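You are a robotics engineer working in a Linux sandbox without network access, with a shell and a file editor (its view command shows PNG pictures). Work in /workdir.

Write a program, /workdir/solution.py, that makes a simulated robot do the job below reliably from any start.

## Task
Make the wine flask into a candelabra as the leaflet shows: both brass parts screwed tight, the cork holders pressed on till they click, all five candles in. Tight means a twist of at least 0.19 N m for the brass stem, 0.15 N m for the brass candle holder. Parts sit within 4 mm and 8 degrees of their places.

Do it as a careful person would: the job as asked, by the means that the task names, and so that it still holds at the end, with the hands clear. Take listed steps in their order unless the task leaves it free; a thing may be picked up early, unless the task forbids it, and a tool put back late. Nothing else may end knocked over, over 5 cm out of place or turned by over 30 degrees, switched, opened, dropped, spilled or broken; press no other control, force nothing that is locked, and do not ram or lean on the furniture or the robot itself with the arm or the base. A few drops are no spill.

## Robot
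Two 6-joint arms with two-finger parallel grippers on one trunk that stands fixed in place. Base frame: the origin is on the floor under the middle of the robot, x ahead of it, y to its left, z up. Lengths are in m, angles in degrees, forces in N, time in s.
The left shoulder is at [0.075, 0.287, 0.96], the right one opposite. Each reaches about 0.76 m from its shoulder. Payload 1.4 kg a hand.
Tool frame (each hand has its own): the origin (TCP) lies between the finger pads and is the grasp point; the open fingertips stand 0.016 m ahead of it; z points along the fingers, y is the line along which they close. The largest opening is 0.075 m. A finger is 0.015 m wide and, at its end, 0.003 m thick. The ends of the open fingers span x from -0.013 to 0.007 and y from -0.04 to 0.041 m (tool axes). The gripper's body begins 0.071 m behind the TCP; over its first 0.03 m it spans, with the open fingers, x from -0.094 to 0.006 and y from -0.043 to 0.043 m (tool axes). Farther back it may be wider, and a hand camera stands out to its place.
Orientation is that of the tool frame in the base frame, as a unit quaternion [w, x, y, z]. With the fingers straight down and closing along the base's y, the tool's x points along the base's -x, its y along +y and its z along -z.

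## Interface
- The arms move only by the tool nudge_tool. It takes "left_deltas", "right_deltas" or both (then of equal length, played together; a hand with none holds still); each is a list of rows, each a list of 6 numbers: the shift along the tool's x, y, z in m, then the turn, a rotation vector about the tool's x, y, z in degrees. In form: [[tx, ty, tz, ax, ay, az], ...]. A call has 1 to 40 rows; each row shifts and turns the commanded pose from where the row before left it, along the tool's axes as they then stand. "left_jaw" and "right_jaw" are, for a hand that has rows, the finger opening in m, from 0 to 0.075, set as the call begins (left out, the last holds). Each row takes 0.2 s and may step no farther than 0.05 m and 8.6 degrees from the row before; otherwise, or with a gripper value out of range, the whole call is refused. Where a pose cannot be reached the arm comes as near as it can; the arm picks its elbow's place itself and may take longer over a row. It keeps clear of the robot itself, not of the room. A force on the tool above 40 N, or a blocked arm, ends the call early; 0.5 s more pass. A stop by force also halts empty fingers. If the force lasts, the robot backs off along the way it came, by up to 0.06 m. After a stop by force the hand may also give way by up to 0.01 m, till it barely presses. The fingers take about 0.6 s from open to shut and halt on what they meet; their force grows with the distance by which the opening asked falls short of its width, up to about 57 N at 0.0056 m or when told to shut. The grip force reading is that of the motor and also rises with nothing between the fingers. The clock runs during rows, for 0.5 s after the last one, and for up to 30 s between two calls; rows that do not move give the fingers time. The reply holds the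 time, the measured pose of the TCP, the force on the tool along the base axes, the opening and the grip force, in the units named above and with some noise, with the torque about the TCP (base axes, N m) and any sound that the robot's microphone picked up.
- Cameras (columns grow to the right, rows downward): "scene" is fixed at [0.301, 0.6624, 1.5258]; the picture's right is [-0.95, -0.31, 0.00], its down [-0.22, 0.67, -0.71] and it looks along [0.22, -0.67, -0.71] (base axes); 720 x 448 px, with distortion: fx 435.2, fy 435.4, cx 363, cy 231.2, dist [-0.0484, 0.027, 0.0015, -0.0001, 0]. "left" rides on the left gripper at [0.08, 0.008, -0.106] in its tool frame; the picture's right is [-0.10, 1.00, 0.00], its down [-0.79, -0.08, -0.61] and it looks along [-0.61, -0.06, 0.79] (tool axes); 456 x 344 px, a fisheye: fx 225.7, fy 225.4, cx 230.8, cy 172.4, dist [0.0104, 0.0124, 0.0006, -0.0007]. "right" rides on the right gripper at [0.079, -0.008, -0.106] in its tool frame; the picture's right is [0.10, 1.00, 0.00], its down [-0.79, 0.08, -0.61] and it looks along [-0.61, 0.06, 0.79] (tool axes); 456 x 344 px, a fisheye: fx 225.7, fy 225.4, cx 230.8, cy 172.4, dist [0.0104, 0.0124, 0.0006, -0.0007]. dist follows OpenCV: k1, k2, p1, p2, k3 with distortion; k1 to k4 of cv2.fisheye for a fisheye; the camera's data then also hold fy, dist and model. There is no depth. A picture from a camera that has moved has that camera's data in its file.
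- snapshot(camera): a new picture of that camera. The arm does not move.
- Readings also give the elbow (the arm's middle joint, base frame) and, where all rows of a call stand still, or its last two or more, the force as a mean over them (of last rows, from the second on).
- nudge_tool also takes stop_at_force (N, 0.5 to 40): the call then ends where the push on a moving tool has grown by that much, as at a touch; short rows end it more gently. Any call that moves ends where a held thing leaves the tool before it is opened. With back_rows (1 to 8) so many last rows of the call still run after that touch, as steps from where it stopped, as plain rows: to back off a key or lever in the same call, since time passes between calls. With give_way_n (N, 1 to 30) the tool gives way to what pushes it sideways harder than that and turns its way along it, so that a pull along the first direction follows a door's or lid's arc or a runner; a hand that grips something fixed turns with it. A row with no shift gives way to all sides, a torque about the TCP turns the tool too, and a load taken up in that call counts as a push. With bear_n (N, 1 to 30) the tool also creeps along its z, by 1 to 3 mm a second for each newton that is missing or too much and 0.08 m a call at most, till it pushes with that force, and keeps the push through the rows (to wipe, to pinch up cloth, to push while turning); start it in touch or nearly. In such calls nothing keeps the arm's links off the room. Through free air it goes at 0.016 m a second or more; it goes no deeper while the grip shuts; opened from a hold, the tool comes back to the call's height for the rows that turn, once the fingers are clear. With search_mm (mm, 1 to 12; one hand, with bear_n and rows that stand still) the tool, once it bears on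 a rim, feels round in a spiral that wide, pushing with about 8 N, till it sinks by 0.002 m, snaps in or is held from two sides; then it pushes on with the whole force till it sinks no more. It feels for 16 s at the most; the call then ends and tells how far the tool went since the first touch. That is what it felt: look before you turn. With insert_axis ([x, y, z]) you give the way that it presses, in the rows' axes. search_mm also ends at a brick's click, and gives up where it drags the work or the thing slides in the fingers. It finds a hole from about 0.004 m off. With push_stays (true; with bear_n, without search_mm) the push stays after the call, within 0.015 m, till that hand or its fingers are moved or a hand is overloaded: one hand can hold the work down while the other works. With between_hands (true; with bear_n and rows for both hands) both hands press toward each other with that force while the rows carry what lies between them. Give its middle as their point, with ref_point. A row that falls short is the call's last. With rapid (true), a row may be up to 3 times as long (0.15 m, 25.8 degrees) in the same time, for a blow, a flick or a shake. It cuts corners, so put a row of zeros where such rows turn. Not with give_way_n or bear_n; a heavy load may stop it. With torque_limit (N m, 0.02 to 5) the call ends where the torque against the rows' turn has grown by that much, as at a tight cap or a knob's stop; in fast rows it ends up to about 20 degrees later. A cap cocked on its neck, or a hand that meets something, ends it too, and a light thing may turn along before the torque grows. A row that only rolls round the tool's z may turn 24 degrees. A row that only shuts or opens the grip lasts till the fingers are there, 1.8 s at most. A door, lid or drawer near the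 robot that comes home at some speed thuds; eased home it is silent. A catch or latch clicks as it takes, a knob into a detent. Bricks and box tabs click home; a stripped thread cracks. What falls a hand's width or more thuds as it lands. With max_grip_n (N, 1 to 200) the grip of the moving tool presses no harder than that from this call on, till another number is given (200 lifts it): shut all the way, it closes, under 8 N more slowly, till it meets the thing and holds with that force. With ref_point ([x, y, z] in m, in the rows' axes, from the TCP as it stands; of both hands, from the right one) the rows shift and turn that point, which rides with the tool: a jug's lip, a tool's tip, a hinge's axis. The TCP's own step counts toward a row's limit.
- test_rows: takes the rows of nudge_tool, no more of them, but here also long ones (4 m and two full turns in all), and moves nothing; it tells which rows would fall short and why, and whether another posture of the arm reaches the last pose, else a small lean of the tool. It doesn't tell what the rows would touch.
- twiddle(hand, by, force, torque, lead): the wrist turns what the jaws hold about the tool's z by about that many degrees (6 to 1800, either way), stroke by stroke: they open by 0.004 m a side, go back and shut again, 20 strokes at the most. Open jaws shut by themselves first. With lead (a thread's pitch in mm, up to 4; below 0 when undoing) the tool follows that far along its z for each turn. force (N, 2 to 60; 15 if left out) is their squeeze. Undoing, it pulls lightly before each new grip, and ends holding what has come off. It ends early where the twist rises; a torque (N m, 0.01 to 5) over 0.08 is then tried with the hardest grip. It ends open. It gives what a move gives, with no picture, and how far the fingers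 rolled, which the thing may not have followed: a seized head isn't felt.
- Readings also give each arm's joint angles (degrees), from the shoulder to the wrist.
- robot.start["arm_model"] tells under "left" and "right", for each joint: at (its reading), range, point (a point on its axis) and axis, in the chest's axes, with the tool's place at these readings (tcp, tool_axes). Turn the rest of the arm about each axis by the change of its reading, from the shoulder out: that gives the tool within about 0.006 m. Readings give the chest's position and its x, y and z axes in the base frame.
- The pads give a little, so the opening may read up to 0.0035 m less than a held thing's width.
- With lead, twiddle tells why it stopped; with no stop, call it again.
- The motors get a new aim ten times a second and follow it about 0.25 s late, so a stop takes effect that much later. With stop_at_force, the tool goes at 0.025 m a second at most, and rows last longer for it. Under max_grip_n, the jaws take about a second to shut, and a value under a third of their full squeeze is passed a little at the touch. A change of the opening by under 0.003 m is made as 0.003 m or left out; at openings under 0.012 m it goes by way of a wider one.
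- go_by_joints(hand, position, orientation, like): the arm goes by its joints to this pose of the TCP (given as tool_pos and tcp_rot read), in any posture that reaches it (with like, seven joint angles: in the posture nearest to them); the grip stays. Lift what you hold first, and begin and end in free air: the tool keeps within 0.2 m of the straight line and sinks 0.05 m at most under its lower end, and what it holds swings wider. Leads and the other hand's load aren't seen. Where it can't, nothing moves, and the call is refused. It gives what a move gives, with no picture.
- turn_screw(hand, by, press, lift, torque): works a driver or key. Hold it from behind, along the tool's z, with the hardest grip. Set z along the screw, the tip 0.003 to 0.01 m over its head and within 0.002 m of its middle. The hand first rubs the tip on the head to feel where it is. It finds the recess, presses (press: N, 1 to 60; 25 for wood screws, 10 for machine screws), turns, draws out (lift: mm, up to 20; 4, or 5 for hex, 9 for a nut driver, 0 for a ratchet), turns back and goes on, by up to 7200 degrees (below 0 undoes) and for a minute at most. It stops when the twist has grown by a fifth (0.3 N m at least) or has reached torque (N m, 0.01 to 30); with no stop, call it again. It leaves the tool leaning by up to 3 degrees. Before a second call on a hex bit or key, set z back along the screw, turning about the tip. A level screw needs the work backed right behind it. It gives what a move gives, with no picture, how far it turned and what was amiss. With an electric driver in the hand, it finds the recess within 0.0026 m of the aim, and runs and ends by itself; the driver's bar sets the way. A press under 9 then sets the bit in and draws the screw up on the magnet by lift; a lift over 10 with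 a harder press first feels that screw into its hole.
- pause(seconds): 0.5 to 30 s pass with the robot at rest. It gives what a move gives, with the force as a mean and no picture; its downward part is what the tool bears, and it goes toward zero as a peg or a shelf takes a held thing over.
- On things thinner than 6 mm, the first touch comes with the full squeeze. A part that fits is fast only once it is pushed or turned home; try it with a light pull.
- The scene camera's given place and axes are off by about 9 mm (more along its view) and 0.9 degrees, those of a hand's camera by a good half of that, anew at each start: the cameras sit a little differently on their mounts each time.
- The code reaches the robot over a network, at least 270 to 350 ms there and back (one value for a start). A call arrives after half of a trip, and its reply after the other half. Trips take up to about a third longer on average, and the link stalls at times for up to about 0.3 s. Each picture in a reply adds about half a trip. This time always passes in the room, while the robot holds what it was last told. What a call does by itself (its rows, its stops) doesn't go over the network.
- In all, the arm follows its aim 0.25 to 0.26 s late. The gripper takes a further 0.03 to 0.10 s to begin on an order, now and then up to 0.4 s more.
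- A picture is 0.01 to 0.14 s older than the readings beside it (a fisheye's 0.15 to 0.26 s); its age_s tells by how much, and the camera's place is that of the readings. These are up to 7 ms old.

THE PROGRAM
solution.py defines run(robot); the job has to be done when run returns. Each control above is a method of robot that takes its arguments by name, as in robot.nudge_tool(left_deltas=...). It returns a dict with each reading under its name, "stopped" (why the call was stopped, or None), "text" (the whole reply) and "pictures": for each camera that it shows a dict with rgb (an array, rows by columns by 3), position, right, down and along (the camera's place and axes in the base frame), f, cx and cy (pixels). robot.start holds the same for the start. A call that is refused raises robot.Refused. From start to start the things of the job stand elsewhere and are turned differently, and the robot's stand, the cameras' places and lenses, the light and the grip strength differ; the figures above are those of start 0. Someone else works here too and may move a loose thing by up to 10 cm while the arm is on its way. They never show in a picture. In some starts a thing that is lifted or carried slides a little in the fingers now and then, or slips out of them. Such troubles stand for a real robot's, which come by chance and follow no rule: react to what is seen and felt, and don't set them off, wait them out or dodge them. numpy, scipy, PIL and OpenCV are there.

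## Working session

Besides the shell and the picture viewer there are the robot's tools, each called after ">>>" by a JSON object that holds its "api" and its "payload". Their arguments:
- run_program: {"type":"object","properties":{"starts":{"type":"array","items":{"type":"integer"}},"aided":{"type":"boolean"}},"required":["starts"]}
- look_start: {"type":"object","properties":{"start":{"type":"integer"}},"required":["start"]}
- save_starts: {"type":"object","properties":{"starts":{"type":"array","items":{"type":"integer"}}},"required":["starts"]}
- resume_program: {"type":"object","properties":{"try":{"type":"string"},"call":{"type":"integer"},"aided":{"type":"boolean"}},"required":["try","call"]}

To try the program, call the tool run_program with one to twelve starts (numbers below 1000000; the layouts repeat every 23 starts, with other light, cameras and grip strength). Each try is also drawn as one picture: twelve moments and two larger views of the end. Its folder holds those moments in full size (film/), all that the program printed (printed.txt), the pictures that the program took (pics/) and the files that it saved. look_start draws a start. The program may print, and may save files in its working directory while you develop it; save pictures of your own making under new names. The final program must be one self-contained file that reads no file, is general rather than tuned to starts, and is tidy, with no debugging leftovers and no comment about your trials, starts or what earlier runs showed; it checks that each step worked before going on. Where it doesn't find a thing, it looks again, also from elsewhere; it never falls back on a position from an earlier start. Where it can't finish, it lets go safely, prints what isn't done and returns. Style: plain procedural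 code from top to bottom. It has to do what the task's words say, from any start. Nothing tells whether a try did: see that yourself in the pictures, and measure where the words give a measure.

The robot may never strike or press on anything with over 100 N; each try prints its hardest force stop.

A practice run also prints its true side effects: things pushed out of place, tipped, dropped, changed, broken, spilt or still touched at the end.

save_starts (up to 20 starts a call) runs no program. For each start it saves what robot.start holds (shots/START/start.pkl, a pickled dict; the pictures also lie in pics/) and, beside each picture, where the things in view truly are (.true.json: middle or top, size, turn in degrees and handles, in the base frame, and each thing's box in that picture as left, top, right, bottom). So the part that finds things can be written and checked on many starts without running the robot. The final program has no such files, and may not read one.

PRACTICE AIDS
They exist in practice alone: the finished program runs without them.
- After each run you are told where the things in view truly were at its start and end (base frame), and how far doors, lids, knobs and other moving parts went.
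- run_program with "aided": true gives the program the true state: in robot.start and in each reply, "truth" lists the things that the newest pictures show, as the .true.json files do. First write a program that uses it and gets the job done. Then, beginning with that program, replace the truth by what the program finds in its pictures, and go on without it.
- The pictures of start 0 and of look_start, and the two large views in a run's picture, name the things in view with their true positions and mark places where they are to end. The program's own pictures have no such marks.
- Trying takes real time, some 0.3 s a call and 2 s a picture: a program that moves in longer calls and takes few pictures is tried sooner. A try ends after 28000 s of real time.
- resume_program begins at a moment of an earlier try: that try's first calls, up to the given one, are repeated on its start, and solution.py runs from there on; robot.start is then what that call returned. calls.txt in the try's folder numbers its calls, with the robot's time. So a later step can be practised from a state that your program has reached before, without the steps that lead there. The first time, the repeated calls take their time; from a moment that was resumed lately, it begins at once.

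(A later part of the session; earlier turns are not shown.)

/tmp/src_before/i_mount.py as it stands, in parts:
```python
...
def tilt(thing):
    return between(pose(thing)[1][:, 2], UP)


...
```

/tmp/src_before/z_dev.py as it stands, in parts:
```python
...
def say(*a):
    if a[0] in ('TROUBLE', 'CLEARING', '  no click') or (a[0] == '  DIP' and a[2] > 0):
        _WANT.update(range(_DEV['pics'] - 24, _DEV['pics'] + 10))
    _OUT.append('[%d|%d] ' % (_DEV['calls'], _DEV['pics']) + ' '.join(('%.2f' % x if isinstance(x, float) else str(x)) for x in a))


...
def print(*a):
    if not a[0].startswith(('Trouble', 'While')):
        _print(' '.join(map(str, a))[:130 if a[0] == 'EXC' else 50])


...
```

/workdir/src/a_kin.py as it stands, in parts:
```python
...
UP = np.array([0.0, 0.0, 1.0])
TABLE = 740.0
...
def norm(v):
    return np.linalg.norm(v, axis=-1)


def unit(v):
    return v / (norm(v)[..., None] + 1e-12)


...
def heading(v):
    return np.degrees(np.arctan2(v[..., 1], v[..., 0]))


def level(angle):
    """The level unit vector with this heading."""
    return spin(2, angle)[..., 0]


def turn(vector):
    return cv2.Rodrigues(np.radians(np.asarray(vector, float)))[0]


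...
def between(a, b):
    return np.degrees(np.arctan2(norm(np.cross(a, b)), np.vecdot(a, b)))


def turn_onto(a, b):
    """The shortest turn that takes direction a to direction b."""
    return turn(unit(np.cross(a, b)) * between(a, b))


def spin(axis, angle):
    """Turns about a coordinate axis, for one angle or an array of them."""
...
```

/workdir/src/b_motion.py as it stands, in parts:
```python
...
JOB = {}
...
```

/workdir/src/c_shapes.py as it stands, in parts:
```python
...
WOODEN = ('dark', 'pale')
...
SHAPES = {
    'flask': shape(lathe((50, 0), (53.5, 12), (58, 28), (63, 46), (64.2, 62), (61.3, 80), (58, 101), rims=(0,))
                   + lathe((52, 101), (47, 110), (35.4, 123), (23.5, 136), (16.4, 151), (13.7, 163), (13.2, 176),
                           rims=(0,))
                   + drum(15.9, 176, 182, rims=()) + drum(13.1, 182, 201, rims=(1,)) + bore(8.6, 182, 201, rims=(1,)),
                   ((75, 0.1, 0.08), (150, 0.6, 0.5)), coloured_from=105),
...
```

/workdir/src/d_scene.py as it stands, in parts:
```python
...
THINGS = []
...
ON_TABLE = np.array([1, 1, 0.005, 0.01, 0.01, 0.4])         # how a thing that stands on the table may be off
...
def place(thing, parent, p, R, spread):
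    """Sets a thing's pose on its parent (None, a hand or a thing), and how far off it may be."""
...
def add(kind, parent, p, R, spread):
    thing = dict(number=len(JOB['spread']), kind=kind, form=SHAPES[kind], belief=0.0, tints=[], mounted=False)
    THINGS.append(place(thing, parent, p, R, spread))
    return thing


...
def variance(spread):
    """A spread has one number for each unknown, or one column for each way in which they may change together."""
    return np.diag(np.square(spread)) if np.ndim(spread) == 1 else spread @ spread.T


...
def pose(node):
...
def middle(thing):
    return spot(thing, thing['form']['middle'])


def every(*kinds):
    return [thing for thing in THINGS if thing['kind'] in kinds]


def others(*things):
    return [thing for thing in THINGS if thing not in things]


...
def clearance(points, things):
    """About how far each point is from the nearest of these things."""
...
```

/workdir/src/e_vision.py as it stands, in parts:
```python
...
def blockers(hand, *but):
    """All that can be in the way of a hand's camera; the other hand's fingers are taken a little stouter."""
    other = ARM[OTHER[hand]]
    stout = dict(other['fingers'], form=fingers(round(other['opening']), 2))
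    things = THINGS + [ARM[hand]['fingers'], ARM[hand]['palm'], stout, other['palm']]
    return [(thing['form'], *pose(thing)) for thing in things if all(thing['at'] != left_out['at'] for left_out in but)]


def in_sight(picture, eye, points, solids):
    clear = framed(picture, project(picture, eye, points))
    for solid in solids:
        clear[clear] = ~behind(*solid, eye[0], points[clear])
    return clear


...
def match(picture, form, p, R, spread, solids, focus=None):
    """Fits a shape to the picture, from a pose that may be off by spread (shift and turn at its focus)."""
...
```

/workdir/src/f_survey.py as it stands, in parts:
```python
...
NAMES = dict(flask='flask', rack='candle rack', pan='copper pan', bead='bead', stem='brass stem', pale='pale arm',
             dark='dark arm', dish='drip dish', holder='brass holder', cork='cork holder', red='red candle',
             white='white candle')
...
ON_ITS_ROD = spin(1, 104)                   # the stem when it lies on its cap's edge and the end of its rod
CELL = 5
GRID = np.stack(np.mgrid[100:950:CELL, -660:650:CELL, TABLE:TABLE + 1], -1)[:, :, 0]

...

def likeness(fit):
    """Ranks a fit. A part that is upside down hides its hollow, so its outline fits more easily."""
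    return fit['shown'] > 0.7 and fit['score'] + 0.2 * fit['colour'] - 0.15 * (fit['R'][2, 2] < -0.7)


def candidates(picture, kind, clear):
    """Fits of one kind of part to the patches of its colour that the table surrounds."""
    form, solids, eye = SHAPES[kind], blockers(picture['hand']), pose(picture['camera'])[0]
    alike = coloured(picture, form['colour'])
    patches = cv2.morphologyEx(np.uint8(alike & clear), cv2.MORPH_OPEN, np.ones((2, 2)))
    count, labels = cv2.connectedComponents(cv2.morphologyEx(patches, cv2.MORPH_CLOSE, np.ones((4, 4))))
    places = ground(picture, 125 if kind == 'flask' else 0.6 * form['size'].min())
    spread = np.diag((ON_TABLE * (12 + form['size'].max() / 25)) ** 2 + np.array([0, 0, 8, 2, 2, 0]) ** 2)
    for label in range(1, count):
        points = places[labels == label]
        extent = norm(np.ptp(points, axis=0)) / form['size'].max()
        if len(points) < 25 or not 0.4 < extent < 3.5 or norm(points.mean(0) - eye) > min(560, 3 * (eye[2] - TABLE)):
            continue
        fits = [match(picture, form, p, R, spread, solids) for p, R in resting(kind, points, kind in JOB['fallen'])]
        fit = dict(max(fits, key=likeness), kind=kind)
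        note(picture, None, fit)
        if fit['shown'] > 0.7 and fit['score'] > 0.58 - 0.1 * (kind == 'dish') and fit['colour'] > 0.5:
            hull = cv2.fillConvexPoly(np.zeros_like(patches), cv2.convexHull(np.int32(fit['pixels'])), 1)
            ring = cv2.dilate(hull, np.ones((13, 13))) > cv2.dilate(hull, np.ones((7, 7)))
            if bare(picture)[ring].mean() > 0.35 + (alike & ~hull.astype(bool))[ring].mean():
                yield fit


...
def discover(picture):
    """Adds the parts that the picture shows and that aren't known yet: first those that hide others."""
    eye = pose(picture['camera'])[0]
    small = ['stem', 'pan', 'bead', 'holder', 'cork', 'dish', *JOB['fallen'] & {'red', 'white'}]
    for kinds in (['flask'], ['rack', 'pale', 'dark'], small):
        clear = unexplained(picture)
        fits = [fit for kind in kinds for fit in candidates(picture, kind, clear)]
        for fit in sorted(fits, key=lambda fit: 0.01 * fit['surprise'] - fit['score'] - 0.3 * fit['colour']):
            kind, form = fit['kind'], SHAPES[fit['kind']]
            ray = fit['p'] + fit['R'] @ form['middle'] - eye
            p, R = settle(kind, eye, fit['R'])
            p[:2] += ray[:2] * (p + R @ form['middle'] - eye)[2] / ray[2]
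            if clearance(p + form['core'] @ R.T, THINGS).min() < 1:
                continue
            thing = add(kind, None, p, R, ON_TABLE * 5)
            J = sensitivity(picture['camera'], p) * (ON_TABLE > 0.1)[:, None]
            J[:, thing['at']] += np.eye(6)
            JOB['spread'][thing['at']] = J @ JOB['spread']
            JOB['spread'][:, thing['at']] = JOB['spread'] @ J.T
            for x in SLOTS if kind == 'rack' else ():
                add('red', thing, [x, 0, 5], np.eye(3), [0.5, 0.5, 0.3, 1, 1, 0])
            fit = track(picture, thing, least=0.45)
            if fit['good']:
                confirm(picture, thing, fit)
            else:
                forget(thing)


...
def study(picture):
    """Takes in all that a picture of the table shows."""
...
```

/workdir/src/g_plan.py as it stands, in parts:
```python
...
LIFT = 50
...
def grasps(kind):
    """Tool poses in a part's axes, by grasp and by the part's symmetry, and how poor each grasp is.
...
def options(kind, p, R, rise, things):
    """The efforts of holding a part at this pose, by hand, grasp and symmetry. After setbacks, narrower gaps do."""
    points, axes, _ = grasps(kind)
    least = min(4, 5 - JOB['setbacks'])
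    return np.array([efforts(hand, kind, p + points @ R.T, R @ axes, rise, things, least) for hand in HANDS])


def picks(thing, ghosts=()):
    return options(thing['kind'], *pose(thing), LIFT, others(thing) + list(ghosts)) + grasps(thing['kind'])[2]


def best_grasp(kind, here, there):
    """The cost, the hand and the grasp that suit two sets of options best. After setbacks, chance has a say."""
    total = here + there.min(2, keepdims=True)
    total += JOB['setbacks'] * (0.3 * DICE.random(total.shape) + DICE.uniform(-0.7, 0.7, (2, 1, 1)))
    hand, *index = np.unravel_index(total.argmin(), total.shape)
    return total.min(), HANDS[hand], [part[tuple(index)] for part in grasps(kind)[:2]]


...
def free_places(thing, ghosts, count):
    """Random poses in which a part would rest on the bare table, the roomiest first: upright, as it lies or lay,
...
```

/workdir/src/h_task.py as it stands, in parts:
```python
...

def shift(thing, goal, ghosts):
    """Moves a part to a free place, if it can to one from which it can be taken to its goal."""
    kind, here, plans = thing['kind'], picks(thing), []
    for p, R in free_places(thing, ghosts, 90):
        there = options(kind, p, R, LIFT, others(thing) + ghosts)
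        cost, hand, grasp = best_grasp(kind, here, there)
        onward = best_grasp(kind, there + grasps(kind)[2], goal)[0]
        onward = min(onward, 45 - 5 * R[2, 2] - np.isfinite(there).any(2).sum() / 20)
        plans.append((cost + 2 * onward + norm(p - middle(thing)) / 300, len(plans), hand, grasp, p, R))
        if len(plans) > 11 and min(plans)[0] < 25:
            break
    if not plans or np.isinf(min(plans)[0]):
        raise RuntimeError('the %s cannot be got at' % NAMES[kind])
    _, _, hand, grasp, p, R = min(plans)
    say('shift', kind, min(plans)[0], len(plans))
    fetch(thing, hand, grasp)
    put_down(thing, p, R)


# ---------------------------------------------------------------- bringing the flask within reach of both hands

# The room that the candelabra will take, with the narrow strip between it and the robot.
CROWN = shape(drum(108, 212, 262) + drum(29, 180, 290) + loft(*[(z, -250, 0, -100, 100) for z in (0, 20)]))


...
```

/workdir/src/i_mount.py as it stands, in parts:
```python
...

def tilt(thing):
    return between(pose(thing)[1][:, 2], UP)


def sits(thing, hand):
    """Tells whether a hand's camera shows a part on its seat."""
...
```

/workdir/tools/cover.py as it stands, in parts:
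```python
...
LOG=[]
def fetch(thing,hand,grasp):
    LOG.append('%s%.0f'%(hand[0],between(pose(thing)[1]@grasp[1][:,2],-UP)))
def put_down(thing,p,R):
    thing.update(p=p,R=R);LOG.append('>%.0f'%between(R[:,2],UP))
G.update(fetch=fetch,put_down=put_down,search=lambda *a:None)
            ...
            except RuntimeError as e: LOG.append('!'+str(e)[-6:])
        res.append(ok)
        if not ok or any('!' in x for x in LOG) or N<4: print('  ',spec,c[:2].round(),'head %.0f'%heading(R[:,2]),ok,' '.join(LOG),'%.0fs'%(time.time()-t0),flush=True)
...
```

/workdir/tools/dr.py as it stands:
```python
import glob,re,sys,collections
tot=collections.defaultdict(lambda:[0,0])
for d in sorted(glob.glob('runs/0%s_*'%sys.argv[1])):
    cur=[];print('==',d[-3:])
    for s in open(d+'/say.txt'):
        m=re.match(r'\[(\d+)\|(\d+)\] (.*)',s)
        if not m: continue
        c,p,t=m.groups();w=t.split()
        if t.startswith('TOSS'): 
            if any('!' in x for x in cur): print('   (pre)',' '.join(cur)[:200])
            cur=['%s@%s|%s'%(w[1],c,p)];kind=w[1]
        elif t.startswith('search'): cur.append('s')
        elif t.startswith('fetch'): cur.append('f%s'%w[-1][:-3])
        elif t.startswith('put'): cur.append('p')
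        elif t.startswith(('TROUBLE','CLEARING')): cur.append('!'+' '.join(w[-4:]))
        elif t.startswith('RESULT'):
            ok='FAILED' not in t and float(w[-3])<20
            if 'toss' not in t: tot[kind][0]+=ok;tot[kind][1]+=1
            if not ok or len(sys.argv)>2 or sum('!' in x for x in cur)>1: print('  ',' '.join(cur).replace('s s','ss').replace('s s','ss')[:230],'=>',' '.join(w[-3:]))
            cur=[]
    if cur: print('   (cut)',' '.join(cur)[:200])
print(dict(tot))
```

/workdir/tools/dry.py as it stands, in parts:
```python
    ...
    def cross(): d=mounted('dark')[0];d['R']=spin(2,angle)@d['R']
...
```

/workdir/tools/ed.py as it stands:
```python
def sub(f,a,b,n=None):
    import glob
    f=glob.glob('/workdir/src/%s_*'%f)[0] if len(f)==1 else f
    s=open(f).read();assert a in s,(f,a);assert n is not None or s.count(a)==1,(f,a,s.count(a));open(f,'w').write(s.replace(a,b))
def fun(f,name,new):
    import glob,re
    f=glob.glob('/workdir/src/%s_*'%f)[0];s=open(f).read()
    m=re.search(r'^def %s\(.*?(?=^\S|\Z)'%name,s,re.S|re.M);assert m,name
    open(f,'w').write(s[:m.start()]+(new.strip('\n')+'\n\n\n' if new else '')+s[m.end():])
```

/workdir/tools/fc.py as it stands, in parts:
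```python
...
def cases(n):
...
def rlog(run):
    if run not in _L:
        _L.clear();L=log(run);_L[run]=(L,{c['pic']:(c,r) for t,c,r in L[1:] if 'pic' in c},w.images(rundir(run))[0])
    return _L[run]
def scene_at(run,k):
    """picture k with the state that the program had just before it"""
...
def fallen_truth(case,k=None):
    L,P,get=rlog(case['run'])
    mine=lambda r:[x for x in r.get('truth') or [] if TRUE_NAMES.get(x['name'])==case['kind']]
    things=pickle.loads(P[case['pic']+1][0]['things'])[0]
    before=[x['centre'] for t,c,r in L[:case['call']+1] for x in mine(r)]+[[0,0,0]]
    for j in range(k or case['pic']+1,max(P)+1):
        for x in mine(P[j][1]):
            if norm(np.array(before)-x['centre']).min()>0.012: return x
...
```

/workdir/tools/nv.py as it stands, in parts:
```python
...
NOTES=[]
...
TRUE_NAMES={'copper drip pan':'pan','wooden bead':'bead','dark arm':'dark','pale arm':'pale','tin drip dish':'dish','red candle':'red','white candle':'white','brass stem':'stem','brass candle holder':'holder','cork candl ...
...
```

View /workdir/v/a.png

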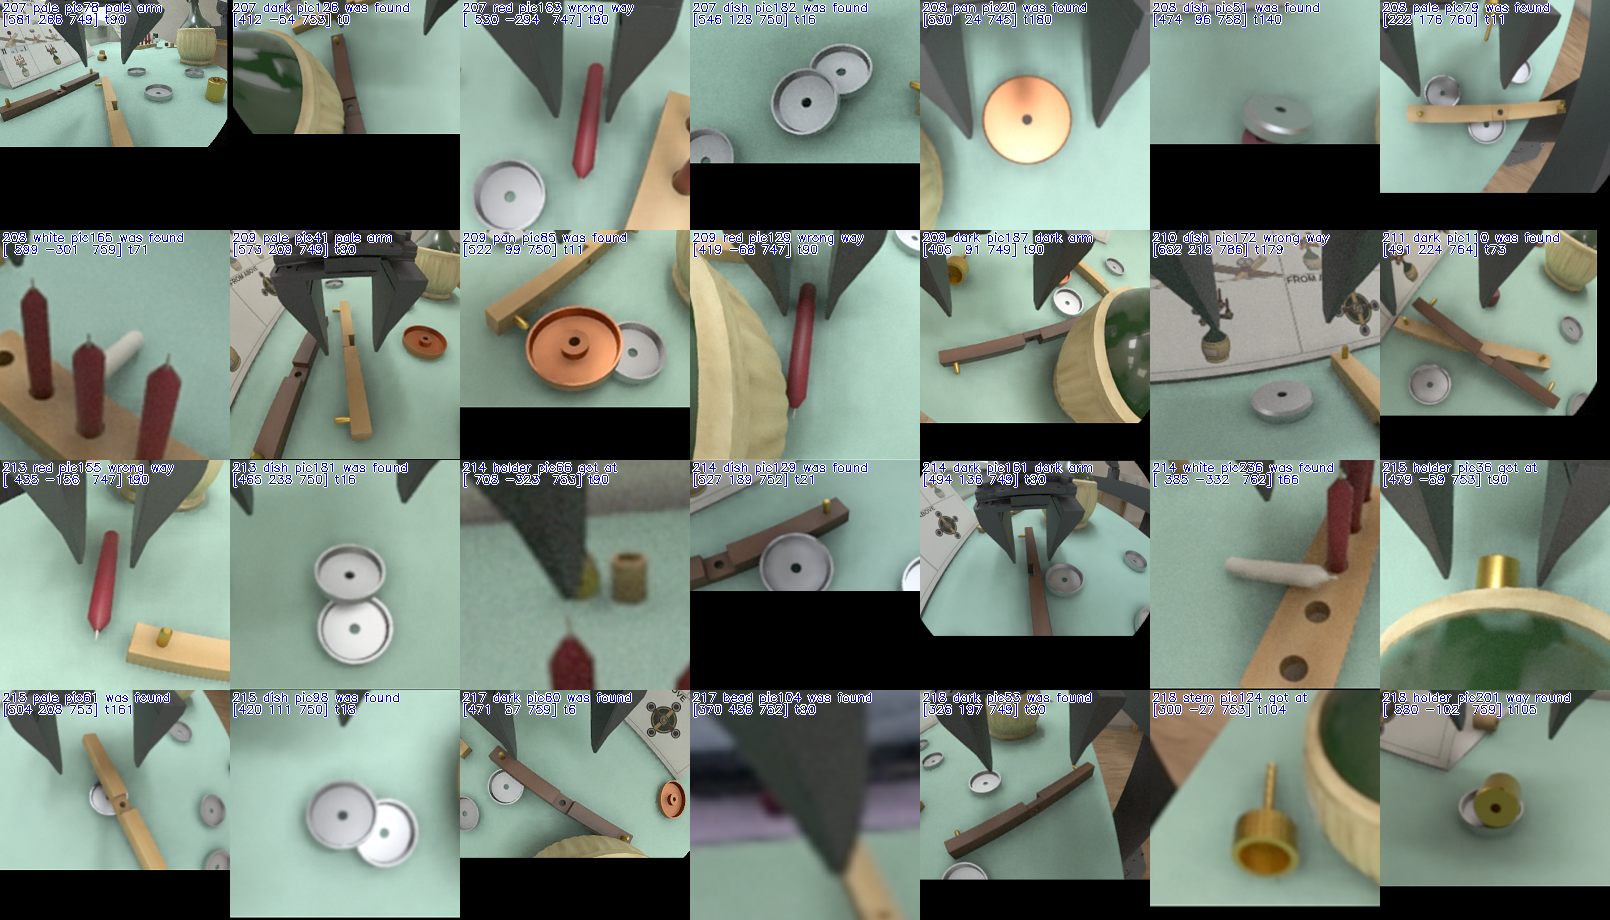

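```bash
cd /workdir && python3 tools/dr.py 52 v | grep -E "dark@|pale@" | grep -v FAILED | cut -c1-120; grep -h -B14 "left the tool; the commanded pose is now the measured one'" runs/04[0-7]*/say.txt runs/05[02]*/say.txt | grep -E "fetch|TEXT" | awk '{print $2,$3}' | grep fetch | sort | uniq -c; cat > /tmp/a.py <<'E'
from fc import *
rows=[]
for case in cases(52):
    if case['kind'] not in ('red','white','dish','pan'): continue
    L,P,get=rlog(case['run'])
    for k in range(case['pic']+1,case['end']+1):
        things=pickle.loads(P[k][0]['things'])[0]
        if not any(t['kind']==case['kind'] and not t['mounted'] and t['parent'] is None for t in things): continue
        pic=scene_at(case['run'],k)
        for t in every(case['kind']):
            if t['mounted'] or t['parent'] is not None: continue
            T=[x for x in P[k][1]['truth'] if TRUE_NAMES.get(x['name'])==case['kind'] and norm(np.array(x['centre'])*1e3-middle(t))<35]
            if not T: continue
            form=t['form'];solids=blockers(pic['hand'],t)
            f=match(pic,form,*pose(t),np.diag([5,5,1,1,1,3])**2,solids)
            if f['score']<.4 or f['shown']<.7: continue
            sp=np.diag([1.5,1.5,.5,1,1,1])**2
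            f=match(pic,form,f['p'],f['R'],sp,solids)
            R=f['R']@spin(0,180);g=match(pic,form,f['p']+(f['R']-R)@form['middle'],R,sp,solids)
            eye=pose(pic['camera'])[0]
            print(case['run'],case['kind'],k,'ok' if case['ok'] else 'BAD','true',T[0]['tilt'],'est %.0f'%tilt(t),'d %.0f'%norm(eye-middle(t)),'cos %.2f'%(unit(eye-middle(t))@pose(t)[1][:,2]),'%.2f %.2f | %.2f %.2f'%(f['score'],g['score'],f['colour'],g['colour']))
E
./py /tmp/a.py
```

```text
   dark@647|148 f35 => 0 9.59 1
   dark@189|48 f45 p f50 p f35 => 0 14.20 1
   pale@465|114 ss f50 p f40 => 1 13.51 1
   pale@245|60 s f35 => 2 11.81 1
   pale@189|50 s f45 p f45 p f45 p f45 p f35 !now the measured one ss f45 => 0 6.67 2
   dark@914|233 f35 => 0 6.51 1
   pale@314|79 s f35 p f40 => 0 5.45 1
   dark@347|74 f30 !not where it wass f40 => 0 6.54 2
   pale@183|49 s f35 !not where it wassss f0 p f50 p f35 => 1 6.06 2
   dark@419|108 ss f40 p f45 => 1 5.80 1
   pale@498|124 ssssssss f0 p f45 !arm was not caught sss f0 p f50 p f45 => 1 9.84 2
   pale@616|144 f30 => 1 6.16 1
      3 fetch dark
      3 fetch dish
      2 fetch flask
      1 fetch holder
      3 fetch pale
      5 fetch pan
      4 fetch stem
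52_207 red 162 BAD true 90 est 90 d 198 cos -0.46 0.58 0.90 | 1.00 1.00
52_207 red 163 BAD true 90 est 90 d 166 cos -0.55 0.57 0.87 | 1.00 1.00
52_207 red 164 BAD true 90 est 90 d 153 cos -0.59 0.63 0.85 | 0.98 1.00
52_207 pan 223 ok true 0 est 0 d 166 cos 0.52 0.70 0.70 | 0.97 0.97
52_207 pan 224 ok true 0 est 0 d 152 cos 0.37 0.73 0.67 | 0.93 0.95
52_207 pan 225 ok true 0 est 0 d 147 cos 0.24 0.62 0.60 | 0.78 0.80
52_208 pan 18 BAD true 180 est 180 d 191 cos -1.00 0.95 0.72 | 0.38 0.23
52_208 pan 19 BAD true 180 est 180 d 161 cos -1.00 0.95 0.70 | 0.45 0.33
52_208 pan 20 BAD true 180 est 180 d 147 cos -1.00 0.96 0.70 | 0.35 0.23
52_208 pan 24 BAD true 90 est 90 d 149 cos -0.94 0.70 0.53 | 0.75 0.70
52_208 pan 25 BAD true 90 est 90 d 177 cos -0.35 0.65 0.51 | 0.30 0.28
52_208 pan 26 BAD true 90 est 90 d 149 cos -0.43 0.61 0.46 | 0.25 0.28
52_208 red 91 ok true 90 est 90 d 206 cos 0.49 0.92 0.82 | 1.00 1.00
52_208 red 92 ok true 90 est 90 d 159 cos 0.92 0.75 0.64 | 0.97 0.88
52_208 red 93 ok true 90 est 90 d 151 cos 0.98 0.97 0.70 | 0.69 0.64
52_208 red 94 ok true 90 est 90 d 145 cos 1.00 0.86 0.77 | 0.25 0.19
52_208 red 98 ok true 0 est 0 d 194 cos 1.00 0.96 0.90 | 1.00 1.00
52_208 red 99 ok true 0 est 0 d 144 cos 0.49 0.87 0.60 | 1.00 0.84
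52_208 red 100 ok true 0 est 0 d 132 cos 0.31 0.84 0.59 | 0.97 0.77
52_208 red 101 ok true 0 est 0 d 126 cos 0.17 0.81 0.55 | 0.66 0.55
52_209 red 127 BAD true 90 est 90 d 193 cos -0.24 0.58 0.82 | 0.98 0.98
52_209 red 128 BAD true 90 est 90 d 159 cos -0.27 0.65 0.84 | 0.95 0.95
52_209 red 129 BAD true 90 est 90 d 139 cos -0.31 0.61 0.76 | 0.94 0.94
52_209 dish 164 ok true 0 est 0 d 708 cos 0.25 0.59 0.58 | 0.57 0.42
52_209 dish 165 ok true 0 est 0 d 170 cos 0.57 0.65 0.62 | 0.93 0.90
52_209 dish 166 ok true 0 est 0 d 155 cos 0.44 0.64 0.61 | 0.70 0.72
52_209 dish 167 ok true 0 est 0 d 148 cos 0.31 0.57 0.57 | 0.33 0.53
52_210 pan 79 ok true 0 est 0 d 367 cos 0.48 0.77 0.80 | 0.93 1.00
52_210 pan 80 ok true 0 est 0 d 165 cos 0.57 0.70 0.68 | 0.97 1.00
52_210 pan 81 ok true 0 est 0 d 151 cos 0.44 0.69 0.67 | 0.90 1.00
52_210 pan 82 ok true 0 est 0 d 144 cos 0.30 0.66 0.60 | 0.85 0.82
52_210 red 95 ok true 90 est 90 d 176 cos 0.90 0.83 0.61 | 0.98 0.89
52_210 red 96 ok true 90 est 90 d 167 cos 0.96 0.96 0.69 | 0.82 0.75
52_210 red 101 ok true 0 est 0 d 200 cos 0.99 0.95 0.82 | 0.58 0.66
52_210 red 102 ok true 0 est 0 d 171 cos 0.61 0.90 0.61 | 0.98 0.94
52_210 red 103 ok true 0 est 0 d 157 cos 0.50 0.87 0.56 | 1.00 0.81
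52_210 red 104 ok true 0 est 0 d 149 cos 0.38 0.88 0.50 | 0.97 0.81
52_211 pan 39 ok true 0 est 0 d 174 cos 0.55 0.71 0.71 | 1.00 0.97
52_211 pan 40 ok true 0 est 0 d 162 cos 0.41 0.72 0.70 | 0.95 0.97
52_211 pan 41 ok true 0 est 0 d 151 cos 0.31 0.64 0.64 | 0.85 0.88
52_211 red 152 ok true 90 est 90 d 195 cos -0.72 0.74 0.87 | 1.00 1.00
52_211 red 153 ok true 90 est 90 d 194 cos -0.73 0.71 0.84 | 1.00 1.00
52_211 red 154 ok true 90 est 90 d 174 cos -0.81 0.69 0.86 | 0.98 1.00
52_211 red 155 ok true 90 est 90 d 163 cos -0.87 0.66 0.78 | 0.70 0.66
52_211 red 159 ok true 90 est 90 d 192 cos -0.73 0.75 0.86 | 1.00 1.00
52_211 red 160 ok true 90 est 90 d 186 cos -0.35 0.72 0.62 | 1.00 0.98
52_211 red 161 ok true 90 est 90 d 160 cos -0.40 0.72 0.64 | 1.00 1.00
52_211 red 162 ok true 90 est 90 d 141 cos -0.46 0.71 0.63 | 0.88 0.83
52_211 dish 199 ok true 0 est 0 d 160 cos 0.67 0.54 0.55 | 0.97 0.95
52_211 dish 200 ok true 0 est 0 d 141 cos 0.55 0.54 0.51 | 0.88 0.90
52_211 dish 201 ok true 0 est 0 d 133 cos 0.44 0.55 0.53 | 0.82 0.85
52_213 pan 138 ok true 0 est 0 d 555 cos 0.34 0.77 0.77 | 0.93 0.95
52_213 pan 139 ok true 0 est 0 d 160 cos 0.59 0.70 0.65 | 0.95 0.97
52_213 pan 140 ok true 0 est 0 d 144 cos 0.45 0.73 0.71 | 0.95 0.97
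52_213 pan 141 ok true 0 est 0 d 138 cos 0.31 0.66 0.57 | 0.82 0.97
52_213 red 154 BAD true 90 est 90 d 182 cos -0.63 0.68 0.84 | 1.00 1.00
52_213 red 155 BAD true 90 est 90 d 160 cos -0.71 0.66 0.93 | 1.00 1.00
52_213 red 156 BAD true 90 est 90 d 145 cos -0.78 0.64 0.74 | 1.00 0.98
52_213 red 160 BAD true 90 est 90 d 179 cos -0.64 0.67 0.84 | 1.00 1.00
52_213 red 161 BAD true 90 est 90 d 186 cos -0.11 0.65 0.82 | 1.00 1.00
52_213 red 162 BAD true 90 est 90 d 156 cos -0.15 0.62 0.81 | 1.00 1.00
52_213 red 163 BAD true 90 est 90 d 140 cos -0.15 0.62 0.78 | 1.00 1.00
52_213 white 214 ok true 90 est 90 d 180 cos -0.47 0.73 0.61 | 1.00 1.00
52_213 white 215 ok true 90 est 90 d 149 cos -0.54 0.73 0.68 | 0.97 0.97
52_213 white 216 ok true 90 est 90 d 134 cos -0.61 0.69 0.66 | 0.92 0.89
52_214 pan 110 ok true 0 est 0 d 378 cos 0.45 0.73 0.75 | 1.00 0.97
52_214 pan 111 ok true 0 est 0 d 166 cos 0.58 0.67 0.68 | 1.00 1.00
52_214 pan 112 ok true 0 est 0 d 149 cos 0.45 0.69 0.70 | 0.95 0.93
52_214 pan 113 ok true 0 est 0 d 142 cos 0.30 0.68 0.60 | 0.88 0.82
52_214 red 223 ok true 90 est 90 d 189 cos 0.11 0.82 0.61 | 1.00 0.91
52_214 red 224 ok true 90 est 90 d 162 cos 0.13 0.81 0.55 | 1.00 0.94
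52_214 red 225 ok true 90 est 90 d 144 cos 0.16 0.82 0.55 | 1.00 0.91
52_215 red 118 ok true 90 est 90 d 341 cos 0.24 0.67 0.57 | 0.94 0.80
52_215 red 119 ok true 90 est 90 d 151 cos 0.84 0.90 0.65 | 1.00 0.84
52_215 red 120 ok true 90 est 90 d 138 cos 0.92 0.76 0.63 | 0.52 0.48
52_215 red 121 ok true 90 est 90 d 129 cos 0.97 0.93 0.67 | 0.33 0.31
52_215 white 140 ok true 90 est 90 d 143 cos 0.92 0.69 0.56 | 1.00 0.94
52_215 white 141 ok true 90 est 90 d 136 cos 0.98 0.90 0.68 | 0.94 0.86
52_215 white 142 ok true 90 est 90 d 128 cos 1.00 0.79 0.72 | 0.89 0.88
52_215 white 146 ok true 0 est 0 d 177 cos 1.00 0.87 0.82 | 1.00 1.00
52_215 white 147 ok true 0 est 0 d 157 cos 0.52 0.83 0.50 | 0.70 0.69
52_215 white 148 ok true 0 est 0 d 143 cos 0.36 0.80 0.62 | 0.56 0.67
52_215 white 149 ok true 0 est 0 d 138 cos 0.24 0.81 0.50 | 0.41 0.53
52_215 pan 165 ok true 0 est 0 d 177 cos 0.57 0.67 0.66 | 1.00 0.97
52_215 pan 166 ok true 0 est 0 d 160 cos 0.45 0.71 0.70 | 0.97 0.97
52_215 pan 167 ok true 0 est 0 d 155 cos 0.31 0.66 0.63 | 0.85 0.93
52_216 dish 89 ok true 0 est 0 d 158 cos 0.57 0.60 0.58 | 0.93 0.90
52_216 dish 90 ok true 0 est 0 d 143 cos 0.42 0.63 0.60 | 0.68 0.72
52_216 dish 91 ok true 0 est 0 d 136 cos 0.29 0.50 0.54 | 0.50 0.75
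52_216 white 135 ok true 90 est 90 d 144 cos 0.85 0.72 0.57 | 1.00 0.95
52_216 white 136 ok true 90 est 90 d 131 cos 0.93 0.56 0.32 | 1.00 0.98
52_216 white 137 ok true 90 est 90 d 126 cos 0.98 0.81 0.65 | 0.83 0.78
52_216 white 141 ok true 0 est 0 d 175 cos 0.99 0.83 0.82 | 0.89 0.91
52_216 white 142 ok true 0 est 0 d 159 cos 0.57 0.80 0.49 | 0.88 0.80
52_216 white 143 ok true 0 est 0 d 145 cos 0.41 0.81 0.56 | 0.78 0.72
52_216 white 144 ok true 0 est 0 d 137 cos 0.29 0.83 0.53 | 0.61 0.66
52_216 red 207 ok true 90 est 90 d 300 cos 0.26 0.83 0.69 | 0.93 0.96
52_216 red 208 ok true 90 est 90 d 162 cos 0.65 0.90 0.66 | 1.00 0.98
52_216 red 209 ok true 90 est 90 d 140 cos 0.75 0.91 0.66 | 1.00 0.97
52_216 red 210 ok true 90 est 90 d 128 cos 0.83 0.86 0.52 | 0.53 0.52
52_217 pan 38 ok true 0 est 0 d 158 cos 0.60 0.65 0.65 | 0.97 0.97
52_217 pan 39 ok true 0 est 0 d 141 cos 0.47 0.64 0.64 | 0.95 0.95
52_217 pan 40 ok true 0 est 0 d 134 cos 0.31 0.64 0.58 | 0.82 0.88
52_217 dish 91 ok true 0 est 0 d 161 cos 0.63 0.54 0.52 | 0.95 0.95
52_217 dish 92 ok true 0 est 0 d 144 cos 0.49 0.54 0.54 | 0.88 0.80
52_217 dish 93 ok true 0 est 0 d 135 cos 0.39 0.50 0.51 | 0.70 0.68
52_217 red 180 ok true 90 est 90 d 150 cos 0.90 0.86 0.59 | 1.00 0.88
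52_217 red 181 ok true 90 est 90 d 140 cos 0.97 0.95 0.68 | 0.58 0.48
52_217 red 182 ok true 90 est 90 d 133 cos 0.99 0.84 0.67 | 0.14 0.08
52_217 red 186 ok true 0 est 0 d 184 cos 1.00 0.95 0.90 | 0.70 0.75
52_217 red 187 ok true 0 est 0 d 159 cos 0.61 0.90 0.57 | 0.94 0.88
52_217 red 188 ok true 0 est 0 d 141 cos 0.50 0.86 0.53 | 1.00 0.81
52_217 red 189 ok true 0 est 0 d 133 cos 0.38 0.81 0.54 | 1.00 0.78
52_218 red 72 ok true 90 est 90 d 333 cos 0.12 0.81 0.63 | 0.92 0.77
52_218 red 73 ok true 90 est 90 d 176 cos 0.92 0.97 0.61 | 0.97 0.88
52_218 red 74 ok true 90 est 90 d 165 cos 0.97 0.94 0.64 | 0.72 0.53
52_218 red 75 ok true 90 est 90 d 157 cos 0.99 0.80 0.67 | 0.21 0.20
52_218 red 79 ok true 0 est 0 d 213 cos 0.99 0.96 0.85 | 0.66 0.66
52_218 red 80 ok true 0 est 0 d 155 cos 0.41 0.79 0.57 | 0.98 0.80
52_218 red 81 ok true 0 est 0 d 144 cos 0.26 0.81 0.52 | 0.77 0.73
52_218 red 82 ok true 0 est 0 d 140 cos 0.13 0.78 0.54 | 0.64 0.58
52_218 dish 132 ok true 0 est 0 d 178 cos 0.56 0.61 0.58 | 0.93 0.93
52_218 dish 133 ok true 0 est 0 d 162 cos 0.42 0.65 0.61 | 0.80 0.88
52_218 dish 134 ok true 0 est 0 d 154 cos 0.32 0.65 0.63 | 0.75 0.72
```

```bash
cd /workdir && cat > /tmp/e.py <<'E'
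from ed import *
fun('f','settle','''
def rest(kind, centre, R):
    """The pose in which a part that is turned thus, with its middle over this point, touches the table."""
    centres, halves, radii = np.split(SHAPES[kind]['bounds'], [3, 6], 1)
    lowest = (centres @ R[2] - halves @ abs(R[2]) - radii[:, 0] * norm(R[2, :2])).min()
    return np.r_[(centre - R @ SHAPES[kind]['middle'])[:2], TABLE - lowest], R


def settle(kind, centre, R):
    """The nearest pose in which a part rests on the table alone."""
    if abs(R[2, 2]) > 0.7:
        R = turn_onto(R[:, 2], np.sign(R[2, 2]) * UP) @ R
    elif kind in WOODEN:
        R = turn_onto(R[:, 1], np.sign(R[2, 1]) * UP) @ R
    else:
        R = spin(2, heading(R[:, 2])) @ (ON_ITS_ROD if kind == 'stem' and R[2, 2] < -0.12 else spin(1, 90))
    return rest(kind, centre, R)
''')
sub('f','''def likeness(fit):''','''def propped(kind, p, R):
    """The poses near a resting one in which one side of a part is propped up on another part."""
    form = SHAPES[kind]
    sides = level(heading(R[:, 0] if kind in WOODEN else R[:, 2]) + np.arange(0, 360, 90))
    angles = np.degrees(16 / np.ptp(form['skin'] @ R.T @ sides.T, axis=0)).clip(0, 20)
    return [rest(kind, p + R @ form['middle'], lean @ R) for lean in turn(angles[:, None] * np.cross(sides, UP))]


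def likeness(fit):''')
sub('f','''        fit = dict(max(fits, key=likeness), kind=kind)
''','''        fits = sorted([dict(fit, kind=kind, leaning=False) for fit in fits], key=likeness, reverse=True)
        for flat in fits[:2] if kind in JOB['fallen'] else ():
            for p, R in propped(kind, flat['p'], flat['R']) if flat['score'] > 0.25 else ():
                fits.append(dict(match(picture, form, p, R, spread + variance(PROPPED), solids), kind=kind, leaning=True))
        fit = max(fits, key=lambda fit: likeness(fit) - 0.05 * fit['leaning'])
''')
sub('f','''            ring = cv2.dilate(hull, np.ones((13, 13))) > cv2.dilate(hull, np.ones((7, 7)))
''','''            ring = cv2.dilate(hull, np.ones((13, 13))) > cv2.dilate(hull, np.ones((7, 7)))
            if kind in JOB['fallen'] and clear[ring].mean() > 0.2:
                ring &= clear
''')
sub('f','''            p, R = settle(kind, eye, fit['R'])
            p[:2] += ray[:2] * (p + R @ form['middle'] - eye)[2] / ray[2]
            if clearance(p + form['core'] @ R.T, THINGS).min() < 1:
                continue
            thing = add(kind, None, p, R, ON_TABLE * 5)
''','''            p, R = (rest if fit['leaning'] else settle)(kind, eye, fit['R'])
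            p[:2] += ray[:2] * (p + R @ form['middle'] - eye)[2] / ray[2]
            overlap = np.mean(clearance(p + form['core'] @ R.T, THINGS) < 1)
            if overlap > 0.4 * (kind in JOB['fallen']):
                continue
            thing = add(kind, None, p, R, 5 * ON_TABLE + PROPPED * (fit['leaning'] or overlap > 0))
''')
sub('f','''CELL = 5
''','''PROPPED = np.array([0, 0, 4, 7, 7, 0])      # how a part that leans on another may be off
CELL = 5
''')
E
./py /tmp/e.py; cat > tools/fd.py <<'E'
from fc import *
import nv
nv.say=lambda *a:None
V=len(sys.argv)>3
for n,case in enumerate(cases(sys.argv[1])):
    if not eval(sys.argv[2]): continue
    x=fallen_truth(case)
    if not x: continue
    c=np.array(x['centre'])*1e3;L,P,get=rlog(case['run']);out=[];false=[]
    for k in range(case['pic']+1,min(case['end'],case['pic']+17)+1):
        if k>case['pic']+1 and any(t['kind']==case['kind'] and not t['mounted'] for t in pickle.loads(P[k][0]['things'])[0]): break
        pic=scene_at(case['run'],k);JOB['fallen']={case['kind']};before=list(THINGS);NOTES.clear();t0=time.time()
        study(pic);eye=pose(pic['camera'])
        new=[t for t in THINGS if not any(t is b for b in before)]
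        hit=[t for t in new if t['kind']==case['kind'] and norm(middle(t)-c)<35]
        false+=[(k,t['kind'],middle(t).round(),tilt(t).round()) for t in new if t not in hit]
        vis=in_sight(pic,eye,c[None]+3*UP,blockers(pic['hand'],*new))[0] and norm(c-eye[0])<450
        if hit: out.append('%d:t%.0f,z%+.0f,s%.1f'%(k,tilt(hit[0]),middle(hit[0])[2]-c[2],JOB['spread'].diagonal()[hit[0]['at']][2]**.5))
        elif vis:
            F=[f for _,t,f in NOTES if t is None and f['kind']==case['kind'] and 'p' in f and norm(f['p']+f['R']@SHAPES[f['kind']]['middle']-c)<60]
            out.append('%d:-'%k+''.join('(%.0f,%.0f,%.0f)'%(100*f['score'],100*f['colour'],100*f['shown']) for f in F[:1]))
    print(case['run'],case['kind'],'t%d'%x['tilt'],' '.join(out),false or '',flush=True)
E
(./py tools/fd.py 52 "not case['ok'] and n%2" > /tmp/c1.txt 2>&1 &); ./py tools/fd.py 52 "not case['ok'] and not n%2" > /tmp/c2.txt 2>&1; sleep 30; cat /tmp/c1.txt /tmp/c2.txt
```

```text
Traceback (most recent call last):
  File "/workdir/tools/fd.py", line 13, in <module>
    study(pic);eye=pose(pic['camera'])
    ~~~~~^^^^^
  File "/workdir/src/f_survey.py", line 241, in study
    discover(picture)
    ~~~~~~~~^^^^^^^^^
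  File "/workdir/src/f_survey.py", line 181, in discover
    fits = [fit for kind in kinds for fit in candidates(picture, kind, clear)]
                                             ~~~~~~~~~~^^^^^^^^^^^^^^^^^^^^^^
  File "/workdir/src/f_survey.py", line 130, in candidates
    for p, R in propped(kind, flat['p'], flat['R']) if flat['score'] > 0.25 else ():
                ~~~~~~~^^^^^^^^^^^^^^^^^^^^^^^^^^^^
  File "/workdir/src/f_survey.py", line 106, in propped
    return [rest(kind, p + R @ form['middle'], lean @ R) for lean in turn(angles[:, None] * np.cross(sides, UP))]
                                                                     ~~~~^^^^^^^^^^^^^^^^^^^^^^^^^^^^^^^^^^^^^^^
  File "/workdir/src/a_kin.py", line 54, in turn
    return cv2.Rodrigues(np.radians(np.asarray(vector, float)))[0]
           ~~~~~~~~~~~~~^^^^^^^^^^^^^^^^^^^^^^^^^^^^^^^^^^^^^^^
cv2.error: OpenCV(4.12.0) /io/opencv/modules/calib3d/src/calibration_base.cpp:131: error: (-2:Unspecified error) in function 'void cv::Rodrigues(cv::InputArray, cv::OutputArray, cv::OutputArray)'
> Input matrix must be 1x3 or 3x1 for a rotation vector, or 3x3 for a rotation matrix:
>     '((srcSz == Size(3, 1) || srcSz == Size(1, 3)) && srccn == 1) || (srcSz == Size(1, 1) && srccn == 3) || (srcSz == Size(3, 3) && srccn == 1)'
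> where
>     'srcSz' is [3 x 4]

Traceback (most recent call last):
  File "/workdir/tools/fd.py", line 13, in <module>
    study(pic);eye=pose(pic['camera'])
    ~~~~~^^^^^
  File "/workdir/src/f_survey.py", line 241, in study
    discover(picture)
    ~~~~~~~~^^^^^^^^^
  File "/workdir/src/f_survey.py", line 181, in discover
    fits = [fit for kind in kinds for fit in candidates(picture, kind, clear)]
                                             ~~~~~~~~~~^^^^^^^^^^^^^^^^^^^^^^
  File "/workdir/src/f_survey.py", line 130, in candidates
    for p, R in propped(kind, flat['p'], flat['R']) if flat['score'] > 0.25 else ():
                ~~~~~~~^^^^^^^^^^^^^^^^^^^^^^^^^^^^
  File "/workdir/src/f_survey.py", line 106, in propped
    return [rest(kind, p + R @ form['middle'], lean @ R) for lean in turn(angles[:, None] * np.cross(sides, UP))]
                                                                     ~~~~^^^^^^^^^^^^^^^^^^^^^^^^^^^^^^^^^^^^^^^
  File "/workdir/src/a_kin.py", line 54, in turn
    return cv2.Rodrigues(np.radians(np.asarray(vector, float)))[0]
           ~~~~~~~~~~~~~^^^^^^^^^^^^^^^^^^^^^^^^^^^^^^^^^^^^^^^
cv2.error: OpenCV(4.12.0) /io/opencv/modules/calib3d/src/calibration_base.cpp:131: error: (-2:Unspecified error) in function 'void cv::Rodrigues(cv::InputArray, cv::OutputArray, cv::OutputArray)'
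> Input matrix must be 1x3 or 3x1 for a rotation vector, or 3x3 for a rotation matrix:
>     '((srcSz == Size(3, 1) || srcSz == Size(1, 3)) && srccn == 1) || (srcSz == Size(1, 1) && srccn == 3) || (srcSz == Size(3, 3) && srccn == 1)'
> where
>     'srcSz' is [3 x 4]
```

```bash
cd /workdir && cat > /tmp/e.py <<'E'
from ed import *
fun('f','propped','''
def propped(kind, p, R):
    """The poses near a resting one in which one side of a part is propped up on another part."""
    form = SHAPES[kind]
    for side in level(heading(R[:, 0] if kind in WOODEN else R[:, 2]) + np.arange(0, 360, 90)):
        angle = min(20, np.degrees(16 / np.ptp(form['skin'] @ R.T @ side)))
        yield rest(kind, p + R @ form['middle'], turn(angle * np.cross(side, UP)) @ R)
''')
E
./py /tmp/e.py; cat > fd.sh <<'E'
#!/bin/bash
cd /workdir; ./py tools/fd.py $1 "($2) and n%2" > /tmp/c1.txt 2>&1 & ./py tools/fd.py $1 "($2) and not n%2" > /tmp/c2.txt 2>&1; wait; cat /tmp/c1.txt /tmp/c2.txt | sed -e 's/np.float64//g; s/array//g' | sort -k2,2 -k1,1 | cut -c1-${W:-260}
E
chmod +x fd.sh; time ./fd.sh 52 "not case['ok']"
```

```text
52_217 bead t90  [(109, 'dark', ([449.,  34., 753.]), (0.0)), (110, 'dark', ([449.,  35., 753.]), (0.0)), (111, 'dark', ([449.,  35., 753.]), (0.0)), (112, 'dark', ([449.,  35., 753.]), (0.0)), (113, 'dark', ([449.,  35., 753.]), (0.0)), (114, 'dark', ([449., 
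52_207 dark t0 133:-(60,100,72) 138:-(42,94,74) [(127, 'dark', ([ 329., -145.,  758.]), (179.0))]
52_209 dark t90 185:- 187:t90,z-0,s0.0 
52_211 dark t73 105:t124,z-6,s2.4 108:- 109:-(62,97,75) 110:-(47,87,94) 111:- 112:-(45,98,100) 115:-(49,95,100) [(109, 'dark', ([511., 252., 752.]), (104.0))]
52_214 dark t90 153:-(57,97,71) 156:t89,z-1,s1.8 157:- 158:t91,z+0,s1.5 [(153, 'dish', ([569., 236., 744.]), (0.0)), (154, 'dish', ([572., 231., 744.]), (0.0)), (155, 'dish', ([572., 231., 744.]), (0.0)), (156, 'dish', ([573., 231., 744.]), (0.0)), (157, 'dish
52_217 dark t6 51:-(57,100,54) 54:-(36,85,71) 55:-(46,52,72) 56:t8,z+1,s1.4 58:-(50,95,57) 60:t4,z+1,s1.5 64:- 
52_218 dark t90 53:t90,z+1,s1.1 56:t86,z+0,s1.9 60:-(46,95,70) 
52_207 dish t16 176:t17,z-0,s3.2 177:t15,z-2,s2.7 178:t11,z-5,s3.1 181:t16,z+0,s2.6 182:t18,z-4,s2.6 183:- 184:-(42,84,76) 187:-(65,89,100) 188:- 189:-(74,100,18) 190:-(51,82,86) [(183, 'dark', ([421., -58., 753.]), (0.0)), (184, 'dark', ([421., -58., 753.]), 
52_208 dish t140 50:-(46,37,74) 51:-(24,24,72) 52:-(41,18,47) 55:-(36,52,85) 56:-(42,88,44) 58:t22,z-8,s3.6 
52_210 dish t179 171:-(48,98,100) 
52_213 dish t16 176:t163,z+0,s2.3 178:-(55,73,68) 181:t18,z-1,s3.3 185:-(49,100,44) 
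52_214 dish t21 126:t24,z-0,s3.1 127:t18,z-4,s2.6 128:-(64,100,45) 129:t148,z+2,s2.0 131:-(35,96,54) 132:-(40,66,72) 133:t19,z-1,s2.9 134:t29,z+3,s2.7 136:t21,z-0,s1.9 137:t18,z-1,s2.2 140:t21,z-1,s2.7 
52_215 dish t18 98:t24,z-1,s2.8 101:-(51,95,95) 102:-(53,100,72) 104:t16,z-1,s2.7 105:-(38,97,82) 108:t19,z-1,s2.4 110:t17,z-2,s2.1 
52_214 holder t90  [(59, 'cork', ([ 694., -354.,  754.]), (0.0)), (60, 'cork', ([ 693., -354.,  754.]), (0.0))]
52_215 holder t90 32:-(34,88,49) 34:t90,z+1,s0.0 
52_218 holder t105 181:t102,z-7,s2.8 184:t103,z-6,s2.8 185:t98,z-6,s2.4 186:-(53,100,99) 188:- 192:t107,z-2,s2.8 
52_207 pale t90 77:t90,z-0,s0.0 
52_208 pale t11 69:-(54,100,75) 72:- 75:-(42,83,89) 77:- 78:-(39,94,78) 79:t11,z-1,s1.8 
52_209 pale t90 37:-(69,72,100) 39:t90,z+0,s0.0 [(37, 'dark', ([573., 212., 749.]), (90.0))]
52_215 pale t161 57:-(32,98,98) 59:-(50,100,83) 60:-(50,100,100) 61:t165,z-1,s2.5 66:-(21,82,73) 
52_208 pan t180 15:-(45,100,70) 17:t180,z+0,s0.0 
52_209 pan t11 79:-(42,86,58) 81:t9,z-7,s2.6 82:t11,z+1,s2.3 83:t11,z+1,s2.4 84:-(51,89,87) 85:t8,z-4,s2.5 86:t11,z+0,s1.9 87:t12,z-0,s2.1 89:t6,z-4,s2.6 95:t12,z+1,s2.8 
52_207 red t90 161:t90,z-0,s0.0 
52_209 red t90 126:t90,z-0,s0.0 
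52_213 red t90 152:t90,z-1,s0.0 
52_218 stem t104 117:t105,z-1,s1.8 
52_208 white t71 165:-(24,41,85) [(166, 'pan', ([436., 317., 745.]), (0.0)), (167, 'pan', ([435., 317., 745.]), (0.0)), (168, 'pan', ([436., 317., 745.]), (0.0)), (169, 'pan', ([436., 317., 745.]), (0.0)), (170, 'pan', ([436., 318., 745.]), (0.0)), (171, 'pan'
52_214 white t66 236:-(57,91,75) 237:t81,z-10,s3.3 [(238, 'dish', ([571., 232., 744.]), (0.0)), (239, 'dish', ([572., 232., 744.]), (0.0)), (240, 'dish', ([572., 232., 744.]), (0.0)), (241, 'dish', ([571., 232., 744.]), (0.0)), (242, 'dish', ([571., 233., 744.
real	4m56.384s
user	6m57.814s
sys	0m13.305s
```

```bash
cd /workdir && cat > /tmp/e.py <<'E'
from ed import *
fun('h','shift','''
def shift(thing, goal, ghosts):
    """Moves a part to a free place, if it can to one from which it can be taken to its goal or to a better place.
    A wooden arm that has to be turned over is let go tilted, and falls the rest of the way."""
    kind, here, plans = thing['kind'], picks(thing), []
    for p, R in free_places(thing, ghosts, 90) if np.isfinite(here.min()) else ():
        there = options(kind, p, R, LIFT, others(thing) + ghosts)
        onward = best_grasp(kind, there + grasps(kind)[2], goal)[0]
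        prospect = min(onward, 70 - 5 * R[2, 2] - np.isfinite(there).any(2).sum() / 20)
        if kind in WOODEN and tilt(thing) > 45 and abs(R[2, 2]) > 0.7:
            p, R = rest(kind, p, R @ spin(0, 23))
            there = options(kind, p, R, LIFT, others(thing) + ghosts)
        goal = np.minimum(goal, there + onward + 5)
        cost, hand, grasp = best_grasp(kind, here, there)
        plans.append((cost + 2 * prospect + norm(p - middle(thing)) / 300, len(plans), hand, grasp, p, R))
        if len(plans) > 11 and min(plans)[0] < 25:
            break
    if not plans or np.isinf(min(plans)[0]):
        raise RuntimeError('the %s cannot be got at' % NAMES[kind])
    _, _, hand, grasp, p, R = min(plans)
    say('shift', kind, min(plans)[0], len(plans))
    fetch(thing, hand, grasp)
    put_down(thing, p, R)
''')
fun('i','tilt','')
sub('d','''def every(*kinds):''','''def tilt(thing):
    return between(pose(thing)[1][:, 2], UP)


def every(*kinds):''')
sub('tools/cover.py','thing.update(p=p,R=R);',"p2,R2=settle(thing['kind'],p+R@thing['form']['middle'],R if R[2,2]>-.8 or R[2,2]<-.99 else R@spin(0,60));thing.update(p=p2,R=R2);")
sub('tools/cover.py',"res.append(ok)","res.append(ok);nsh.append(sum('>' in x for x in LOG))")
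sub('tools/cover.py',"res=[]","res=[];nsh=[]")
sub('tools/cover.py',"'of',N,","'of',N,nsh,")
E
./py /tmp/e.py; timeout 560 ./py tools/cover.py 52_209 139 16 pale:90 > /tmp/c1.txt 2>&1 & timeout 560 ./py tools/cover.py 50_219 299 12 dark:90 dark:180 > /tmp/c2.txt 2>&1; wait; cat /tmp/c1.txt /tmp/c2.txt
```

```text
   pale:90 [ 547. -102.] head 108 False r15 >90 r50 >23 r25 >0 r30 >0 r20 >0 !le arm r20 >0 r30 >0 r30 >0 r25 >0 r25 >0 !le arm r30 >0 r35 >0 r20 >0 r30 >0 r25 >0 !le arm r25 >0 r35 >0 r30 >0 r20 >0 r25 >0 !le arm 132s
   pale:90 [299. 190.] head 104 False l25 >23 r35 >0 r25 >0 r20 >0 r20 >0 !le arm r30 >0 r30 >0 r20 >0 r25 >0 r35 >0 !le arm r30 >0 r30 >0 r35 >0 r25 >0 r25 >0 !le arm r25 >0 r0 >0 r15 >0 r25 >0 r25 >0 !le arm 127s
   pale:90 [392. 220.] head 19 False l20 >23 r20 >0 r0 >0 r20 >0 r20 >0 !le arm r25 >0 r25 >0 r20 >0 r0 >0 r0 >0 !le arm r20 >0 r15 >0 r20 >0 r30 >0 r30 >0 !le arm r20 >0 r20 >0 r35 >0 r20 >0 r30 >0 !le arm 113s
   pale:90 [ 431. -336.] head 55 False r30 >23 r20 >0 r20 >0 r20 >0 r20 >0 !le arm r20 >0 r20 >0 r20 >0 r30 >0 r25 >0 !le arm r25 >0 r25 >0 r25 >0 r25 >0 r30 >0 !le arm r30 >0 r20 >0 r0 >0 r0 >0 r15 >0 !le arm 109s
   dark:90 [392. 220.] head 19 True !got at !got at l20 >23 l35 4s
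   dark:90 [ 599. -243.] head 2 False !got at !got at !got at !got at 0s
dark:90 11 of 12 [2, 2, 1, 1, 1, 2, 2, 2, 1, 1, 1, 0]
   dark:180 [528.  -3.] head -36 True !got at !got at r30 >157 r40 >23 r40 5s
dark:180 12 of 12 [2, 2, 3, 3, 2, 4, 2, 2, 2, 2, 3, 2]
```

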